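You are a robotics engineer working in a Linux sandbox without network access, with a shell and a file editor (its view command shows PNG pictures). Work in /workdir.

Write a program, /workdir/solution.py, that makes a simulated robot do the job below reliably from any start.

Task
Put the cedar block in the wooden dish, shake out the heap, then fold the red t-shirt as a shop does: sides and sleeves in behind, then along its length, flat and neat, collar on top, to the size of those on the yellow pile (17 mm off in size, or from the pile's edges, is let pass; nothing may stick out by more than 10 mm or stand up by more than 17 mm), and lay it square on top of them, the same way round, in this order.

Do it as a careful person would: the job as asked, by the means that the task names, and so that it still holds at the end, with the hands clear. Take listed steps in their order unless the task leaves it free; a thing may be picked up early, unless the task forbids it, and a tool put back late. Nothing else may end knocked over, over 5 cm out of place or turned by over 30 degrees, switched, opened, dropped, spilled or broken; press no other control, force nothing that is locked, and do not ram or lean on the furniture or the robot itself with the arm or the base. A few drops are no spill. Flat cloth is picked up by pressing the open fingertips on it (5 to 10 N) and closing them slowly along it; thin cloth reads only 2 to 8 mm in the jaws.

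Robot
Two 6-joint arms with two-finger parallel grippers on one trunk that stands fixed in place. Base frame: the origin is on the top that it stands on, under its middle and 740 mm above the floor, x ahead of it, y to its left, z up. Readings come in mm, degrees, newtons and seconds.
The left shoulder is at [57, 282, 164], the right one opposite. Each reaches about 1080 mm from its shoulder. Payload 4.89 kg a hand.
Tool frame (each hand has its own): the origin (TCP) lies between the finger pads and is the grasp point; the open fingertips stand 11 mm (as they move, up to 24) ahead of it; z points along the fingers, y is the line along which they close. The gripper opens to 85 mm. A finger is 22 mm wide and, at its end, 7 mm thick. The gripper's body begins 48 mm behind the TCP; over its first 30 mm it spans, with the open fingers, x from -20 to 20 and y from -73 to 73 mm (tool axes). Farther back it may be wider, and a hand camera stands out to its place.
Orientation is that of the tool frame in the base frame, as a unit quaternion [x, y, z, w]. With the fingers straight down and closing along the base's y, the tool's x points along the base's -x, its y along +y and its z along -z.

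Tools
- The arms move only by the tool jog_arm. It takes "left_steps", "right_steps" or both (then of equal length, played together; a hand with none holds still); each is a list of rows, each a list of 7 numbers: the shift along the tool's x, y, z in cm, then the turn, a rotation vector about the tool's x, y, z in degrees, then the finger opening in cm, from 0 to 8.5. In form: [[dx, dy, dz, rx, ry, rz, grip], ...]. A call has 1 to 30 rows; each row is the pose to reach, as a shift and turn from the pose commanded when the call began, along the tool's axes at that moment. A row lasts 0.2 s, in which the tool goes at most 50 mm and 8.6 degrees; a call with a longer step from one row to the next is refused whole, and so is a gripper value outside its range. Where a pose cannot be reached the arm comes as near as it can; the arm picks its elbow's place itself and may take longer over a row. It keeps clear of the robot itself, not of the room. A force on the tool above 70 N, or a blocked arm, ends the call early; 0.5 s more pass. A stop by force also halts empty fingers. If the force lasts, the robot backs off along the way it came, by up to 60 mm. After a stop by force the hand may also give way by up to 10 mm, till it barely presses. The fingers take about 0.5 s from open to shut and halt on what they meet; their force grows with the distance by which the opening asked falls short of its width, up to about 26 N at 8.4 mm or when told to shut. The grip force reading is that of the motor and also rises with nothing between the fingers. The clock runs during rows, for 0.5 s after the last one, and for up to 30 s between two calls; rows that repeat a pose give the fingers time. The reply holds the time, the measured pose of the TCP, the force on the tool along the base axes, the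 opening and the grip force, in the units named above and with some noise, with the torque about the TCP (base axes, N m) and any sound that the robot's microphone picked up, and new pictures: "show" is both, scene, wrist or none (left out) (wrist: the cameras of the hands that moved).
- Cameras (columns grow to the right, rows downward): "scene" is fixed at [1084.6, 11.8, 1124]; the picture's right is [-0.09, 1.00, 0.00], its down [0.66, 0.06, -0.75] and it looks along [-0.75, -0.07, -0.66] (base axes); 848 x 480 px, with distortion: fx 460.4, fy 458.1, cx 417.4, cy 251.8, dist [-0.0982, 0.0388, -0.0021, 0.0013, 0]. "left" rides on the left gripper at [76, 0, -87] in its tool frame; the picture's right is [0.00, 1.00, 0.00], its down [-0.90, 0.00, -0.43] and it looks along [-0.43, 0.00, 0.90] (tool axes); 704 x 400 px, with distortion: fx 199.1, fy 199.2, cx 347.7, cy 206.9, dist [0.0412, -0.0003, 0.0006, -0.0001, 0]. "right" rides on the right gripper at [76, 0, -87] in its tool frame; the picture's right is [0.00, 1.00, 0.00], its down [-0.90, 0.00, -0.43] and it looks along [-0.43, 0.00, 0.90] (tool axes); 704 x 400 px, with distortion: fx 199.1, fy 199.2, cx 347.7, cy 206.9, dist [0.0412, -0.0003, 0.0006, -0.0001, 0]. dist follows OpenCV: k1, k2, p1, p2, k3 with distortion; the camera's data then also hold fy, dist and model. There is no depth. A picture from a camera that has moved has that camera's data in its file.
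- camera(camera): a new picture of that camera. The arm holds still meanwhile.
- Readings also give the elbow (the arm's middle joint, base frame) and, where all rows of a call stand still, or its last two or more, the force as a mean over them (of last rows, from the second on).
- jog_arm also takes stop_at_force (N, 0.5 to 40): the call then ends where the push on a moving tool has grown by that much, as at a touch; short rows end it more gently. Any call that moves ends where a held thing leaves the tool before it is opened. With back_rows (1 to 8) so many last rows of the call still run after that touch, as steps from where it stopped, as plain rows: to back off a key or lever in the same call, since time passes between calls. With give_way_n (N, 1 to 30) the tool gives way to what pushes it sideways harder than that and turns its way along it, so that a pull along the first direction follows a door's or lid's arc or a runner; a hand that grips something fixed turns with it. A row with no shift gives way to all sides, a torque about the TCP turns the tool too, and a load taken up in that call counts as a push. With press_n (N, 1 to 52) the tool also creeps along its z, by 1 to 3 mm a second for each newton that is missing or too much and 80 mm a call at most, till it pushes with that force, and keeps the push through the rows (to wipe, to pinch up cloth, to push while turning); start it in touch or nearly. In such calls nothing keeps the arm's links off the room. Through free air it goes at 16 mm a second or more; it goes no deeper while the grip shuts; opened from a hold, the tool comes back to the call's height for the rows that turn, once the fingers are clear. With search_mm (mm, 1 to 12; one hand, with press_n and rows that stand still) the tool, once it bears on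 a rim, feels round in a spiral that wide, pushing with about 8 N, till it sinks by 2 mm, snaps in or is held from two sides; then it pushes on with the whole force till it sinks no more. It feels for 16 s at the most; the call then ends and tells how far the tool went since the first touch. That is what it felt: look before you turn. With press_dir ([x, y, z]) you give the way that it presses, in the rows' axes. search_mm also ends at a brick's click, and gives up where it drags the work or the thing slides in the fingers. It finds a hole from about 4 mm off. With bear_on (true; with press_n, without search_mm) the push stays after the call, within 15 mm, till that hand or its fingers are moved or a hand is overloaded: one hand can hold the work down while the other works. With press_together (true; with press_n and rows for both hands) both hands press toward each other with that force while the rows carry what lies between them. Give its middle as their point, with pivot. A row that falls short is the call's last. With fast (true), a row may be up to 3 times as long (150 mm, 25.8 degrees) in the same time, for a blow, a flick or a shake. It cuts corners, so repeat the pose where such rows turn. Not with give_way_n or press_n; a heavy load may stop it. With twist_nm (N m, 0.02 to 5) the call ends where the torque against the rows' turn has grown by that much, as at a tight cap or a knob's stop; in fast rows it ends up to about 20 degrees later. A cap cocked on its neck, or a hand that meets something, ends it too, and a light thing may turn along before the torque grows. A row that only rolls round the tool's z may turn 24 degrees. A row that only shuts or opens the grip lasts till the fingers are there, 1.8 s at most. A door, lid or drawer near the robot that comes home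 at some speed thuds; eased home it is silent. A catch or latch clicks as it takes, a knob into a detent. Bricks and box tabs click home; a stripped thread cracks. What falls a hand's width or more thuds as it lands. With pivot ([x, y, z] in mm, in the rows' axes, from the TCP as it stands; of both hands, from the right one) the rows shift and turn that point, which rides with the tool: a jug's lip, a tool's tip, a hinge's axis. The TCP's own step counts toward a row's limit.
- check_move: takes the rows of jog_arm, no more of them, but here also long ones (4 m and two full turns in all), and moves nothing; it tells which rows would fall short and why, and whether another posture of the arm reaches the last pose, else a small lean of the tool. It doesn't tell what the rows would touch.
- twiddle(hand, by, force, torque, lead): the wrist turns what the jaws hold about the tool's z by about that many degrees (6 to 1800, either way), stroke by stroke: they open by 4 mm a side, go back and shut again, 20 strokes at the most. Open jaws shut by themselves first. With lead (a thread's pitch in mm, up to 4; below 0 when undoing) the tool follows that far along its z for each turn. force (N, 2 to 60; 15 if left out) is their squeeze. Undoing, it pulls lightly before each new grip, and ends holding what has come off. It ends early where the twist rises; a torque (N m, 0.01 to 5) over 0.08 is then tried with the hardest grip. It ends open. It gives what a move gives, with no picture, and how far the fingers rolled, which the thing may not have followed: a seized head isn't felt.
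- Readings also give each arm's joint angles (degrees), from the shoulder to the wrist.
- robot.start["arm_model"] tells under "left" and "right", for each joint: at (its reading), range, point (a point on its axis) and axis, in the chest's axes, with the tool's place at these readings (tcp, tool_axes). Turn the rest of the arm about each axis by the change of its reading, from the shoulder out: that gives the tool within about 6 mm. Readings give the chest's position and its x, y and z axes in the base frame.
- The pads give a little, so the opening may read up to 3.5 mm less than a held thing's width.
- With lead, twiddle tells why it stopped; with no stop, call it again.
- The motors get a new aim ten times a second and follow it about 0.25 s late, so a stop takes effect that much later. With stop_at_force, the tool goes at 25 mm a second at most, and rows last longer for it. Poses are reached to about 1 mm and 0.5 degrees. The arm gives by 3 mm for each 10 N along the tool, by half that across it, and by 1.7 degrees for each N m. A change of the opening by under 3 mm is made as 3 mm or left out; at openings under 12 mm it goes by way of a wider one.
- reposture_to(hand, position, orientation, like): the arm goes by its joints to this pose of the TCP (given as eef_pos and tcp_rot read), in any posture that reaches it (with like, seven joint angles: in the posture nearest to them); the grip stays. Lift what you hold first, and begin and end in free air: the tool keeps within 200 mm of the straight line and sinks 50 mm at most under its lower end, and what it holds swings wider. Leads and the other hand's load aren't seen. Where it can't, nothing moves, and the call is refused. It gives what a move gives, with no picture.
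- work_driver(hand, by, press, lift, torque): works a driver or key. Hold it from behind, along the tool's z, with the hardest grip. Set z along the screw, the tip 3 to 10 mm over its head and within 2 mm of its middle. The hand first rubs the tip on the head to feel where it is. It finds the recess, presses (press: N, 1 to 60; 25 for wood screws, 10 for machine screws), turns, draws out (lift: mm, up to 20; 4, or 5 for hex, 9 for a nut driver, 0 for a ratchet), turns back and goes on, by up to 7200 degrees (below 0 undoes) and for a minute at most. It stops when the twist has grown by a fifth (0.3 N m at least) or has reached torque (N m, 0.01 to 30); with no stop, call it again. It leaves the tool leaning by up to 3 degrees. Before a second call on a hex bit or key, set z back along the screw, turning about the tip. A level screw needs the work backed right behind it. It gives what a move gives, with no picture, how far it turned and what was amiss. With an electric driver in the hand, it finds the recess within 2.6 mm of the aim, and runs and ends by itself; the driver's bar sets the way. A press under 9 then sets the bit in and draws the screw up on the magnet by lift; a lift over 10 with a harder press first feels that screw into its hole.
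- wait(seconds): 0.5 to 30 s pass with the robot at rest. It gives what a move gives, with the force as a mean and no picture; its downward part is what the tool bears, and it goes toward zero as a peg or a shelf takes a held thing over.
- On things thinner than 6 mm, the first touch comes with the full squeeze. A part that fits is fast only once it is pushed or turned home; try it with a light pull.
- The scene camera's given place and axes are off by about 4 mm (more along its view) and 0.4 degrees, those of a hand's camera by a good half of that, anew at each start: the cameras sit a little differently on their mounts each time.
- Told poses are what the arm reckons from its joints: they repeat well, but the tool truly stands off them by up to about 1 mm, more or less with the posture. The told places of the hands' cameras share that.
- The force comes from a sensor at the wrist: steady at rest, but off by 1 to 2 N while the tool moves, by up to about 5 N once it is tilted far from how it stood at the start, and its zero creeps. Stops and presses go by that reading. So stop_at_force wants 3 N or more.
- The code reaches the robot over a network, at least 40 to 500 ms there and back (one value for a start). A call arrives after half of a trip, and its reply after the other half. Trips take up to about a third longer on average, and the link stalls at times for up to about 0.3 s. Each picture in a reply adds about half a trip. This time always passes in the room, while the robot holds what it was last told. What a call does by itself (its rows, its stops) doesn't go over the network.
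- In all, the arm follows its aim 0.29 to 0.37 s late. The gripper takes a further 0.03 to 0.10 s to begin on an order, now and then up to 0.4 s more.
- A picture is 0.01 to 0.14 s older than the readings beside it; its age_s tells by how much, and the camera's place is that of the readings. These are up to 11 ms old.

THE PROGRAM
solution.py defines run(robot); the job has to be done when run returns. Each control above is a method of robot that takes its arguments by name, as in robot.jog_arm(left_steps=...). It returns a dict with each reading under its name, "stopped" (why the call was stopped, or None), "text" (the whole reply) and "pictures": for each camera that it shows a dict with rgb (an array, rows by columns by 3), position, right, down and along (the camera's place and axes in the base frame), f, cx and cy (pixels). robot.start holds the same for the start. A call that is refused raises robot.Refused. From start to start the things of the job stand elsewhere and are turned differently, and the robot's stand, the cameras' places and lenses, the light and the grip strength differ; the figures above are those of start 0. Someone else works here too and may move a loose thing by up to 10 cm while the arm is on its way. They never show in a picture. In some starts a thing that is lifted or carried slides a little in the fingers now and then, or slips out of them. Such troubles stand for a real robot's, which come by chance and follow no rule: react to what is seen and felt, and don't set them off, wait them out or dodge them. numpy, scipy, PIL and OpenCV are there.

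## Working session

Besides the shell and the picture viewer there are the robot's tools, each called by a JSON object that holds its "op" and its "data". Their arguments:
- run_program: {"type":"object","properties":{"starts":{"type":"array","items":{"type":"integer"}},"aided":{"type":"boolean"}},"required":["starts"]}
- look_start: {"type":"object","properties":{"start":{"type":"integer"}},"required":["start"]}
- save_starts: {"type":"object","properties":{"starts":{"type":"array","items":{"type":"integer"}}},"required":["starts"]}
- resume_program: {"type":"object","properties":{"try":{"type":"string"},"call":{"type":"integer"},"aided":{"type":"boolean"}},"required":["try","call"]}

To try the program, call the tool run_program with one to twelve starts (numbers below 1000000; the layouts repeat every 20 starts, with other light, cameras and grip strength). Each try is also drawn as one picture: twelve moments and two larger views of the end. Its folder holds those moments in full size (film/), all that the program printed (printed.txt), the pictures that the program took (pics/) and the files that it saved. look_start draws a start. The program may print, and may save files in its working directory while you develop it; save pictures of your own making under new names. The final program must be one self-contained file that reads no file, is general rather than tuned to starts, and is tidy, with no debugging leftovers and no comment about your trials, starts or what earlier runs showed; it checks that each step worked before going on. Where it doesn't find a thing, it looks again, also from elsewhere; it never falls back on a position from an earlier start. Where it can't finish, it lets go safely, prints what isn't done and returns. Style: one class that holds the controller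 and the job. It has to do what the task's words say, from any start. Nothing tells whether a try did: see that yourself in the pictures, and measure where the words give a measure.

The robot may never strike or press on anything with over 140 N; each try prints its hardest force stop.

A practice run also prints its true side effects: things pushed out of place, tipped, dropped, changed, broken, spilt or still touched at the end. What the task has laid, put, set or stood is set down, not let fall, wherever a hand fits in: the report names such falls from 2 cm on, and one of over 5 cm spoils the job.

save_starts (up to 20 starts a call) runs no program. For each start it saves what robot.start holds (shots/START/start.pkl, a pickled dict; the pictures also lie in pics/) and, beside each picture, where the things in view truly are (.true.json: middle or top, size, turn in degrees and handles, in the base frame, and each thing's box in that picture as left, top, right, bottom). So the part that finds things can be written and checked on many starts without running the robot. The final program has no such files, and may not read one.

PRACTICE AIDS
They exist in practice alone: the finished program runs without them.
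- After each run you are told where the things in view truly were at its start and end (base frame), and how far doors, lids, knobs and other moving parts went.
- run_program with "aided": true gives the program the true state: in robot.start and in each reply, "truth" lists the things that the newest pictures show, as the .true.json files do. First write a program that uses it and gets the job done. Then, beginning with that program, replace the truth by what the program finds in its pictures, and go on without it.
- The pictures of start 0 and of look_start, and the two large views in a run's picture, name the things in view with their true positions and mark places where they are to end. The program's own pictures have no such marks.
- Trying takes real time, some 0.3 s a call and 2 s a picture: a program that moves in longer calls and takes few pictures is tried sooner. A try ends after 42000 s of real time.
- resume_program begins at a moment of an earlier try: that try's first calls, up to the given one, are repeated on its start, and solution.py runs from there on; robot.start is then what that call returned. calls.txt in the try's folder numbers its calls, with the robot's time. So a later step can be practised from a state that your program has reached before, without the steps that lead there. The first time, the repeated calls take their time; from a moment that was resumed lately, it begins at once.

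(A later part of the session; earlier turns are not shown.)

```bash
cd /workdir && ls && ls runs | tail -20 && wc -l src/*.py && cat src/c_job.py
```

```text
dev
log.txt
pics
runs
shots
solution.py
src
start0
028_start8
029_start8
030_start8
031_start8
032_start8
033_start8
034_start8
035_start8
036_start100
036_start101
036_start103
036_start105
036_start106
036_start107
036_start109
036_start110
036_start113
036_start114
036_start115
036_start119
  245 src/a_head.py
  292 src/b_see.py
  732 src/c_job.py
    4 src/z_run.py
 1273 total


# ---------------------------------------------------------------------------- the job

PARKED = {"left": pose((520, 420), 280, 0, 85), "right": pose((470, -300), 280, 0, 85)}
ASIDE = {"left": pose((520, 570), 280, 0, 85), "right": pose((480, -520), 280, 0, 85)}
PILE_SIZE, PILE_TOP = vec(229, 189), 42
DISH_SIZE, DISH_FLOOR = vec(160, 110), 6
BLOCK_SIZE, BLOCK_HEIGHT = vec(65, 35), 18
FOLDED_LENGTH = 233
# The hands' way onto the pile, back from where they end: (along, to the left, height, turn).
ONTO_PILE = np.array([(-160, -70, 85, 62), (-130, 0, 85, 42), (-85, 18, 85, 22), (-45, 10, 75, 8), (-15, 2, 62, 0),
                      (0, 0, 53, 0)], float)


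def other(hand):
    return HANDS[hand == "left"]


def either_way(*pairs):
    """Pairs of places for the left and the right hand, or the other way about."""
    return [np.array(pairs, float), np.array(pairs, float)[:, ::-1]]


class ShirtFolder:
    def __init__(self, robot):
        self.robot = robot
        self.reply = robot.start
        self.at = {hand: self.measured(hand) for hand in HANDS}
        self.edge = 650.0
        self.pile = self.dish = self.work = None
        self.holding = ()
        self.ends = []
        self.tried = []
        self.luck = np.random.default_rng(0)

    # ------------------------------------------------------------------------ moving

    def measured(self, hand):
        axes = Rotation.from_quat(self.reply[hand + "_tcp_rot"]).as_matrix()
        lean = -unit(axes[:2, 2]) * np.degrees(np.arccos(np.clip(-axes[2, 2], -1, 1)))
        joints = self.reply[hand + "_joint angles"]
        rough = (joints[0] - joints[6]) * (1 if hand == "right" else -1)
        yaw = rough + wrap(bearing(-(tilting(lean).T @ axes)[:2, 0]) - rough)
        opening = min(self.opening(hand), 85) * (self.opening(hand) > 12)
        return np.r_[self.reply[hand + "_eef_pos"] + fingertips(axes, opening), yaw, lean, opening]

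    def opening(self, hand):
        return self.reply[hand + "_opening"]

    def plan(self, goals, step=45, exact=""):
        """Rows through each hand's list of poses, and the least clearance on the way.

        The wrists lean as they need to, except where exact says: at the "end" or in "all" rows.
        """
        count = max(len(poses) for poses in goals.values())
        corners = {hand: np.array(([self.at[hand]] + list(goals.get(hand, [self.at[hand]] * count)))) for hand in HANDS}
        counts = np.maximum(*(rows_needed(corners[hand], step, 7.5) for hand in HANDS))
        paths = {hand: spread(corners[hand], counts) for hand in HANDS}
        for hand in goals:
            paths[hand][1:, 6] = np.repeat(corners[hand][1:, 6], counts)
        fixed = np.zeros(counts.sum() + 1, bool)
        fixed[[0, -1]] = True, exact == "end"
        for hand in goals:
            if exact != "all" and pair_room(paths, self.edge)[~fixed].min(initial=99) < 12:
                others = arm_shape(other(hand), paths[other(hand)])[0]
                paths[hand] = best_leans(hand, paths[hand], fixed, others, self.edge)
        counts = np.maximum(*(rows_needed(paths[hand], max(step + 1, 47), 8) for hand in HANDS))
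        paths = {hand: spread(paths[hand], counts) for hand in HANDS}
        rooms = pair_room(paths, self.edge)
        room = rooms.min() - min(rooms[0], 0)
        if room < -2 and step > 20 and exact != "all":
            return self.plan(goals, 16, exact)
        return {hand: paths[hand][1:] for hand in goals}, room

    def play(self, paths, room, **options):
        """Send planned rows to the arms. Tells whether they ended at a touch that was asked for."""
        if room < -6:
            raise RuntimeError("the arms have no room for a move")
        count = max(len(path) for path in paths.values())
        most = 29 if max(np.ptp(path[:, 3]) for path in paths.values()) < 140 else 18
        for rows in np.array_split(np.arange(count), -(-count // most)):
            steps = {}
            for hand, path in paths.items():
                begin = self.at[hand] if hand in self.holding else self.measured(hand)
                tcp, axes = tool_frames(np.vstack([begin, path[rows]]))
                turns = Rotation.from_matrix(axes[0].T @ axes[1:]).as_rotvec(degrees=True)
                steps[hand + "_steps"] = np.column_stack([(tcp[1:] - tcp[0]) @ axes[0] / 10, turns, path[rows, 6] / 10])
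            pace = 3 if options.get("fast") else 1
            if any(length(step[0, :3]) > 4.9 * pace or length(step[0, 3:6]) > 8.4 * pace for step in steps.values()):
                steps = {name: np.vstack([step[0] * ([0.5] * 6 + [1]), step]) for name, step in steps.items()}
            try:
                self.reply = self.robot.jog_arm(**{name: step.tolist() for name, step in steps.items()}, **options)
            except self.robot.Refused as refusal:
                raise RuntimeError(str(refusal)) from refusal
            short = False
            for hand, path in paths.items():
                self.at[hand] = path[rows[-1]]
                behind = length(tool_frames(path[rows[-1:]])[0][0] - self.reply[hand + "_eef_pos"]) > 15
                if self.reply["stopped"] or behind:
                    self.at[hand] = self.measured(hand)
                    self.at[hand][6] *= hand not in self.holding
                    short = True
            if self.reply["stopped"] and "stop_at_force" in options:
                return True
            if short:
                raise RuntimeError(self.reply["stopped"] or "an arm fell short of its pose")
        return False

    def move(self, goals, step=45, exact="", **options):
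        return self.play(*self.plan(goals, step, exact), **options)

    def travel(self, goals, exact=""):
        """Rise, cross over and come down to a pose for each hand, the hands taking turns if they must."""
        up = {hand: changed(self.at[hand], max(125 - self.at[hand][2], 0)) for hand in goals}
        over = {hand: changed(goal, max(125 - goal[2], 0)) for hand, goal in goals.items()}
        parked = {hand: changed(PARKED[hand], opening=goal[6]) for hand, goal in goals.items()}
        detours = [[]] + [[{**up, hand: over[hand]}] for hand in goals if len(goals) > 1] + [[parked]]
        detours += [[{**up, hand: parked[hand]}, {**over, hand: parked[hand]}] for hand in goals if len(goals) > 1]
        plans = []
        for detour in detours:
            stops = [self.at, up] + detour + [over, goals]
            stops = [b for a, b in zip(stops, stops[1:]) if any(abs(a[hand] - b[hand]).max() > 0.1 for hand in goals)]
            if not stops:
                return
            plans.append(self.plan({hand: [stop[hand] for stop in stops] for hand in goals}, exact=exact))
            if plans[-1][1] > 0:
                break
        self.play(*max(plans, key=lambda plan: plan[1]))

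    def make_room(self):
        """Step the hands out of a tight place."""
        shifts = [vec(*(35 * heading(angle)), rise) for angle in range(0, 360, 45) for rise in (0, 20)] + [vec(0, 0, 0)]
        options = {hand: [changed(self.at[hand], shift[2], shift[:2]) for shift in shifts] for hand in HANDS}
        ends = {"left": np.repeat(options["left"], len(shifts), 0), "right": np.tile(options["right"], (len(shifts), 1))}
        room = pair_room(ends, self.edge)
        if room[-1] < 12:
            self.play({hand: ends[hand][[room.argmax()]] for hand in HANDS}, 0)

    # ------------------------------------------------------------------------ looking

    def picture(self, hand):
        return self.robot.camera(camera=hand)["pictures"][hand]

    def look(self, hand, place, height):
        """A picture from so high above a place, with the other hand out of the way."""
        view = pose(place + vec(60, 0), height, 0, 85, (8, 0))
        clear = ASIDE if (place[1] > 0) == (hand == "right") and abs(place[1]) > 40 else PARKED
        with suppress(RuntimeError):
            self.travel({hand: view, other(hand): clear[other(hand)]})
        return self.picture(hand)

    def search(self, name, find, hand, place, height):
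        """Look for a thing from above a place, then from other places."""
        for shift in ((0, 0, 0), (-70, 70, 40), (-70, -90, 40), (50, 0, 70)):
            found = find(self.look(hand, place + shift[:2], height + shift[2]))
            if found is not None:
                return found
        raise RuntimeError(f"the {name} is not to be seen")

    def on_table(self, picture, height):
        colour, seen = plan_view(picture, height)
        return colour, seen, GRID[..., 0] < self.edge + 25

    def find_pile(self, picture):
        colour, seen, table = self.on_table(picture, PILE_TOP - 8)
        pile = best_box(is_yellow(colour) & table, seen, PILE_SIZE, 35)
        if pile is not None:
            ahead, aside = np.moveaxis(in_box(pile, GRID), -1, 0)
            near, far = (colour[..., 2][(abs(ahead - end) < 22) & (abs(aside) < 45)].std() for end in (72, -72))
            pile.angle += 180 * (far > near)
        return pile

    def find_dish(self, picture):
        colour, seen, table = self.on_table(picture, 20)
        return best_box((colour @ vec(-2, 1, 0.5) < -0.33) & table, seen, DISH_SIZE, 22)

    def find_block(self, picture):
        """The block, and the height of what it stands on: the pile, the dish or the top."""
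        for floor in (PILE_TOP, DISH_FLOOR, 0):
            colour, seen, table = self.on_table(picture, floor + BLOCK_HEIGHT - 3)
            block = best_box((colour[..., 0] > 0.33) & table, seen, BLOCK_SIZE, 21)
            if block is not None:
                on_pile, in_dish = (within(box, block.middle) > 0 for box in (self.pile, self.dish))
                block.floor = PILE_TOP * on_pile + DISH_FLOOR * in_dish
                if abs(block.floor - floor) < 10:
                    return block
        return None

    def find_cloth(self, picture, height=3):
        colour, seen, table = self.on_table(picture, height)
        found = patches(ndimage.binary_closing(is_red(colour) & seen & table, iterations=2), 9000)
        if not found:
            return None
        cloth = read_shirt(colour, found[0])
        cloth.middle, cloth.whole = GRID[cloth.mask].mean(0), in_view(cloth.mask, seen)
        return cloth

    def see_pile(self):
        self.pile = self.search("pile", self.find_pile, "left", self.pile.middle, 330)

    def see_work(self):
        """Look at the cloth that is being folded, from above where it was left."""
        for _ in range(2):
            on_pile = within(self.pile, self.work.middle) > 0
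            hand, height, level = ("left", 330, PILE_TOP + 10) if on_pile else ("right", 380, 7)
            place = np.clip(self.work.middle, (230, -330), (520, 340))
            cloth = self.search("shirt", lambda picture: self.find_cloth(picture, level), hand, place, height)
            expected, self.work = self.work.middle, read_folds(cloth, self.work.angle)
            if cloth.whole and length(self.work.middle - expected) < 90:
                break
        return self.work

    def see_shirt(self):
        cloth = self.search("shirt", self.find_cloth, "right", vec(self.edge - 270, -120), 470)
        if not cloth.whole:
            place = np.clip(cloth.middle + (30, 0), (170, -300), (520, 30))
            cloth = self.search("shirt", self.find_cloth, "right", place, 480)
        return cloth

    def survey(self):
        self.travel({"left": pose((500, 250), 420, 0, 85, (8, 0)), "right": pose((430, -300), 470, 0, 85, (6, 0))})
        first, from_left = self.picture("right"), self.picture("left")
        self.travel({"right": pose((540, -160), 470, 0, 85, (6, 0))})
        self.edge = front_edge(first, self.picture("right"))
        self.dish = self.find_dish(first) or self.search("dish", self.find_dish, "right", vec(self.edge - 170, -460), 350)
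        self.pile = self.find_pile(from_left) or self.search("pile", self.find_pile, "left", vec(self.edge - 170, 230), 380)

    # ------------------------------------------------------------------------ the block

    def one_hand_stance(self, hand, places, height, yaws, opening):
        """For each place, the hand's best pose there while the other is aside, and its cost."""
        pitches = vec(0, 12, -12, 24, -24, 34, -34)
        options = stance_options(places, height, np.tile(yaws, (len(places), 1)), pitches, opening)
        balls, room = arm_room(hand, options.reshape(-1, 7) + HALF_WAY_DOWN, self.edge)
        room = np.minimum(room, ball_gap(balls, arm_shape(other(hand), ASIDE[other(hand)][None])[0]) - ARM_GAP)
        cost = cramp(room).reshape(len(places), -1) + length(options[..., 4:6]) ** 2 / 40 + abs(options[..., 3]) / 90
        return options[np.arange(len(places)), cost.argmin(1)], cost.min(1)

    def grip_on(self, box, height, opening):
        yaws = wrap(2 * box.angle) / 2 + vec(0, 180, -180)
        return self.one_hand_stance("right", box.middle[None], height, yaws, opening)[0][0]

    def move_block(self):
        block = self.search("block", self.find_block, "right", self.pile.middle, 260)
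        for _ in range(3):
            grip = self.grip_on(block, block.floor + 5, 60)
            self.travel({"left": ASIDE["left"], "right": changed(grip, 60)}, "end")
            before, block = block, self.find_block(self.picture("right")) or block
            if length(block.middle - before.middle) < 15:
                break
        grip = self.grip_on(block, block.floor + 5, 60)
        self.travel({"right": changed(grip, 30)}, "end")
        self.move({"right": [grip]}, 12, "all", stop_at_force=8)
        self.move({"right": [changed(self.at["right"], opening=0)]}, exact="all")
        self.holding = ("right",)
        self.check_grip("block", 12)
        for _ in range(4):
            down = self.grip_on(self.dish, DISH_FLOOR, 0)
            self.travel({"right": changed(down, 120, 85 * heading(down[3]))})
            self.check_grip("block", 12)
            before, self.dish = self.dish, self.find_dish(self.picture("right")) or self.dish
            if length(self.dish.middle - before.middle) > 20:
                continue
            down = self.grip_on(self.dish, DISH_FLOOR, 0)
            self.move({"right": [changed(down, 70), changed(down, 30)]}, 30, "end")
            self.move({"right": [changed(down, -2)]}, 4, "all", stop_at_force=4)
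            if self.at["right"][2] < DISH_FLOOR + 14:
                break
        self.release([self.opening("right") + 14] * 2)

    def see_block_in_dish(self):
        self.dish = self.search("dish", self.find_dish, "right", self.dish.middle, 240)
< truncated lines 308-491 >
...nd], 30, opening=20)] for hand in empty})
                self.travel({hand: ASIDE[hand] for hand in empty})
        for gently in (cloth, False):
            with suppress(RuntimeError):
                if self.holding:
                    self.set_down(gently)
                    break
        with suppress(RuntimeError):
            if self.holding:
                self.release([24 if cloth else 60] * 2)

    # ------------------------------------------------------------------------ shaking out

    def draw_out(self, shirt):
        """Pick the heap up by one of its tips, shake it and draw it out over the top."""
        corners = np.vstack([tips(shirt.mask), shirt.middle])
        places = np.array([inside(shirt.depth, corner, 12) for corner in corners])
        floors, liking = self.footing(places)
        liking = liking + length(corners - (self.edge - 250, -140)) / 15 - length(corners - shirt.middle) / 10
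        choices = []
        for hand, yaws in (("left", np.arange(-120, 31, 30)), ("right", np.arange(-30, 121, 30))):
            stances, cost = self.one_hand_stance(hand, places, 0.5, yaws, 44)
            cost += liking + self.doubt(hand, places) + self.luck.normal(0, 1.5, len(cost))
            choices.append((cost.min(), hand, changed(stances[cost.argmin()], floors[cost.argmin()])))
        _, hand, stance = min(choices, key=lambda choice: choice[0])
        self.ends = []
        self.pinch({hand: stance})
        self.hang(490)
        self.lay(ROPE, later=[(either_way([(12, 0), (420, 0)]), np.inf)])

    def open_up(self, shirt):
        """Take cloth that shows no known edge by an end that was held last and the tip farthest from there."""
        corners = np.vstack([tips(shirt.mask), shirt.middle])
        ends = [corners[length(corners - end).argmin()] for end in self.ends]
        if len(ends) == 1:
            far = corners[length(corners - ends[0]).argmax()]
        else:
            far = corners[abs((corners - ends[0]) @ leftward(unit(self.ends[1] - self.ends[0]))).argmax()]
        choices = []
        for end in ends:
            pair = [inside(shirt.depth, place, 12) for place in (end, far)]
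            bias = self.luck.uniform(0, 10) + 10 * max(220 - length(end - far), 0)
            choices += [(stance, cost + bias) for stance, cost in map(self.stance_for, (pair, pair[::-1]))]
        stance, cost = min(choices, key=lambda choice: choice[1])
        if cost > 900:
            return self.draw_out(shirt)
        self.ends = []
        self.pinch(stance)
        self.hang(470)
        half = self.hold()[4] / 2
        deep = np.clip(560 - half, 330, 430)
        self.lay(np.array([(0, half + 20), (deep, 150), (deep, -150), (0, -half - 20)]))

    def relay(self, shirt, last):
        """Take the shirt by its shoulders or its hem, shake it and lay it anew, face up where the hands can.

        The face that hangs toward the robot comes to lie underneath. The edge that was held last
        is not taken again. Gives the edge that it took, if there was a way.
        """
        choices = []
        for held, known, liking in ((BY_TOP, shirt.top > 0.7 and shirt.overlap > 0.72, 0),
                                    (BY_HEM, shirt.hem > 0.68 and shirt.overlap > 0.6, 15)):
            pair = [inside(shirt.depth, place, 13) for place in placed(shirt.fit, held)]
            for turned in (False, True) if known and held is not last else ():
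                stance, cost = self.stance_for(pair[::-1] if turned else pair)
                face_up = shirt.face_up != turned
                choices.append((cost + liking + 200 * (not face_up), stance, held, face_up))
        cost, stance, held, face_up = min(choices, key=lambda choice: choice[0], default=(np.inf,) * 4)
        if cost > 900:
            return None
        next_pair = BY_SIDE * FLIP if face_up else (BY_HEM if held is BY_TOP else BY_TOP)[::-1]
        self.pinch(stance)
        self.hang(440, np.clip(length(held[0] - held[1]), self.hold()[4] + 6, self.hold()[4] + 25))
        self.lay(SHIRT, held, [([[next_pair]], np.inf)])
        return held

    def shake_out(self):
        """Work the cloth until it lies flat and face up; gives the stance for its first fold."""
        self.ends, held, relays = [], None, 0
        for _ in range(14):
            try:
                shirt = self.see_shirt()
                if relays and shirt.face_up and shirt.flat:
                    stance, cost = self.stance_for(placed(shirt.fit, BY_SIDE * FLIP + ((0, 0), (0, 7))), (0, 20, -20))
                    if cost < 900:
                        return stance
                held = self.relay(shirt, None if shirt.flat else held) if relays < 5 else None
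                relays = 0 if held is None else relays + 1
                if held is None:
                    (self.open_up if self.ends else self.draw_out)(shirt)
            except RuntimeError as trouble:
                self.recover(trouble)
        raise RuntimeError("the shirt does not come to lie flat")

    # ------------------------------------------------------------------------ folding

    def first_side(self, stance):
        """Lift the shirt along its first fold and lay it face down, with that side hanging in behind."""
        self.pinch(stance)
        self.hang(380, self.hold()[4] + 6)
        later = [(either_way([(397, 70), (397, -70)], [(30, 70), (30, -70)]), np.inf),
                 (either_way([(306, -216), (16, -128)], [(306, 40), (16, -48)]), np.inf),
                 ([[[(166, 68), (166, -68)]]], 150)]
        laid = self.lay(ONE_SIDE_IN, BY_SIDE, later)
        self.work = frame(from_box(laid, (212, -40)), laid.angle)

    def fold_over(self, feet, targets, landing, flick=False):
        """Pinch an edge at two places, from its rim up to the feet, and turn it over onto the targets.

        With flick the outer fingers dip to scoop up several layers, and the turn is too quick for
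        loose parts to fall out. The fingers then stroke the pinched rim flat as they leave.
        """
        way = unit((targets - feet).sum(0))
        places, choices = feet - way * 14, []
        for order in ([0, 1], [1, 0]):
            twist = wrap(2 * (bearing(way) + 90 - line_of(places[order]))) / 2
            stance, cost = self.stance_for(places[order], (twist,), floor=-1.5 * flick)
            cost += best_stances(targets[order][None], 8, self.edge, (twist,), (0, 22, -22, 44, -44))[1][0]
            choices.append((cost, stance, order))
        _, stance, order = min(choices, key=lambda choice: choice[0])
        self.pinch({hand: goal - pose((0, 0), 0, 0, 0, 5 * flick * way) for hand, goal in stance.items()}, way)
        arcs = {}
        for hand, index in zip(HANDS, order):
            start = self.at[hand]
            chord = targets[index] - start[:2]
            top = max(0.37 * length(chord), 28)
            arcs[hand] = [pose(start[:2] + chord * (1 - np.cos(np.pi * share)) / 2,
                               top * np.sin(np.pi * share) ** (1 + flick) + landing[index] * share ** 0.5,
                               start[3], 0, start[4:6] * (1 - share)) for share in np.linspace(0, 1, 19)[1:]]
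        paths, room = self.plan(arcs)
        paths = {hand: np.vstack([path[::-3 if flick else -1][::-1], path[-1]]) for hand, path in paths.items()}
        self.play(paths, room, fast=flick)
        self.check_grip()
        self.release([20] * 5, way, (4, 8, 17, 25, 34, 44))

    def second_side(self, work):
        """Turn the other side and its sleeve in, by the hem's corner and the cuff's tip."""
        points = in_box(work, work.outline)
        fold = work.size[1] / 2
        hem = np.median([span(work, 0, fold - v)[0] for v in range(30, 210, 15)])
        side = np.median([span(work, 1, hem + u)[0] for u in range(15, 65, 8)])
        cuff = points[(points @ vec(0.1, -1)).argmax()]
        feet = np.array([(hem + 16, side + 22), cuff + (0, 32)])
        targets = feet * FLIP + 2 * np.outer((max(fold - 178, side + 52), fold - 189), (0, 1))
        self.work = frame(from_box(work, (0, fold - 91)), work.angle)
        self.fold_over(from_box(work, feet), from_box(work, targets), (9, 11))

    def collar_down(self, work):
        """Turn the upper half over onto the lower one, which brings the front and the collar on top."""
        low, high = (np.median([span(work, 1, u).mean() for u in stations])
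                     for stations in ((-190, -175, -150), (130, 150, 170)))
        fold = work.size[0] / 2 - FOLDED_LENGTH
        feet = np.array([(span(work, 0, high + v)[1] - 27, high + v) for v in (76, -76)])
        targets = feet * -FLIP + (2 * fold, low - high)
        self.work = frame(from_box(work, (fold - FOLDED_LENGTH / 2 - 15, 0)), work.angle)
        self.fold_over(from_box(work, feet), from_box(work, targets), (16, 16), flick=True)

    # ------------------------------------------------------------------------ stacking

    def tow(self, work, goal):
        """Pull the packet by the middle of its fold toward a place where two hands can take it."""
        place = from_box(work, (span(work, 0, 0)[1] - 11, 0))
        way = goal - place
        choices = [self.one_hand_stance(hand, place[None], 1, vec(work.angle + turn), 30) + (hand,)
                   for hand, turn in (("right", -90), ("left", -90), ("left", -270))]
        stances, _, hand = min(choices, key=lambda choice: choice[1][0])
        self.pinch({hand: stances[0]}, -heading(work.angle))
        turn = np.clip(wrap(bearing(way) - work.angle), -45, 45) * min(length(way) / 200, 1)
        self.work = frame(goal - 100 * heading(work.angle + turn), work.angle + turn)
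        start = self.at[hand]
        self.move({hand: [pose(start[:2] + way * share, 14, start[3] + turn * share) for share in (0.1, 1)]}, 22)
        self.check_grip()
        self.release((14, 24, 34, 34), heading(self.work.angle), (4, 9, 14, 14, 18))

    def stack(self, work):
        """Take the packet by its fold and draw it up onto the pile."""
        clear = within(self.pile, work.outline).max() < -15
        if clear:
            self.see_pile()
        goal = frame(self.pile.middle, self.pile.angle + 180)
        pair = np.array([(span(work, 0, v)[1] - 11, v) for v in (68, -68)])
        stance, cost = self.stance_for(from_box(work, pair), (0,), 30)
        end = frame(from_box(goal, pair.mean(0) - (9, 0)), goal.angle)
        if cost > 900:
            if not clear:
                raise RuntimeError("the folded shirt cannot be taken where it lies")
            return self.tow(work, from_box(end, (-170, -215)))
        self.pinch(stance, -heading(work.angle))
        start = self.hold()
        line = start[3] + wrap(goal.angle - work.angle)
        routes = self.routes(np.r_[in_box(end, start[:2]), start[2], start[3] - line])
        routes = [[np.r_[from_box(end, stop[:2]), stop[2], line + stop[3], start[4]] for stop in route] for route in routes]
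        stops = next((stops for stops in routes if self.plan(self.carried(stops), 20)[1] > 2), routes[0])
        try:
            self.carry(stops, 20)
        finally:
            self.work = frame(self.hold()[:2] - 103 * heading(self.hold()[3] - 90), self.hold()[3] - 90)
        self.release((14, 24, 34, 34), heading(goal.angle), (4, 9, 14, 14, 18))

    @staticmethod
    def routes(start):
        """Ways from a start onto the pile, given as in ONTO_PILE, the widest swing first."""
        for first, entry in enumerate(ONTO_PILE[:3]):
            if start[1] < entry[1] - 30:
                near = entry + (start - entry) * min(80 / length((start - entry)[:2]), 0.5)
                near[2] = 70
                lifted = start + (near - start) * min(45 / length((near - start)[:2]), 0.5)
                lifted[2] = 40
                yield np.vstack([lifted, near, ONTO_PILE[first:]])
        yield np.vstack([start + (10, 0, 60, 0), ONTO_PILE[-2:]])

    def pat(self, work):
        """Pat the packet flat with the fingertips."""
        rows = [(u, v * (-1) ** k) for k, u in enumerate((-55, -15, 25, 70)) for v in (40, -40)]
        spots = [pose(place, PILE_TOP + 12, wrap(work.angle), 33) for place in from_box(work, rows)]
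        self.travel({"left": changed(spots[0], 38)})
        self.move({"left": [changed(spot, rise) for spot in spots for rise in (38, 8, 0, 0, 38)]})

    def check_packet(self, leeway):
        """The packet has to lie square on the pile, its fold at the right end, and flat."""
        work = self.see_work()
        points = in_box(self.pile, work.outline)
        beyond = np.array([points.max(0), -points.min(0)]) - PILE_SIZE / 2
        if work.stage != "packet" or work.size[0] < 213:
            raise RuntimeError("the shirt has lost its shape")
        if beyond.max() > leeway or beyond.min() < -15 or abs(wrap(work.angle - self.pile.angle - 180)) > 6:
            raise RuntimeError("the shirt does not lie square on the pile")
        pictures = [self.look("left", work.middle + shift, 190) for shift in ((-70, -55), (-70, 55), (-10, 0))]
        heights = relief(pictures, work, PILE_TOP)
        if np.percentile(heights, 98) > np.median(heights) + leeway + 3:
            raise RuntimeError("the shirt does not lie flat")

    def fold_and_stack(self):
        """Go by what the cloth looks like, step by step, until it lies on the pile."""
        self.first_side(self.shake_out())
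        steps = {"one side in": self.second_side, "strip": self.collar_down, "packet": self.stack}
        for _ in range(10):
            work = self.see_work()
            if work.stage is None:
                break
            if work.stage == "packet" and length(work.middle - self.pile.middle) < 40:
                return self.pat(work)
            try:
                steps[work.stage](work)
            except RuntimeError as trouble:
                self.recover(trouble)
        raise RuntimeError("a fold did not come out neatly")

    # ------------------------------------------------------------------------ the whole job

    def do_shirt(self):
        for leeway in (12, 13, 14, 15, 16):
            try:
                self.fold_and_stack()
                return self.check_packet(leeway)
            except RuntimeError as trouble:
                self.recover(trouble)
        raise RuntimeError("the shirt does not come to lie neatly")

    def run(self):
        to_do = ["the block is not in the dish", "the shirt is not folded and on the pile"]
        try:
            self.survey()
            self.clear_pile()
            to_do.pop(0)
            self.see_pile()
            self.do_shirt()
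            to_do = ["the block is no longer in the dish"]
            if not self.see_block_in_dish():
                self.clear_pile()
            to_do = []
        except RuntimeError as trouble:
            self.recover(trouble)
        with suppress(RuntimeError):
            self.travel(PARKED)
        print("not done: " + "; ".join(to_do) if to_do else "done")
```

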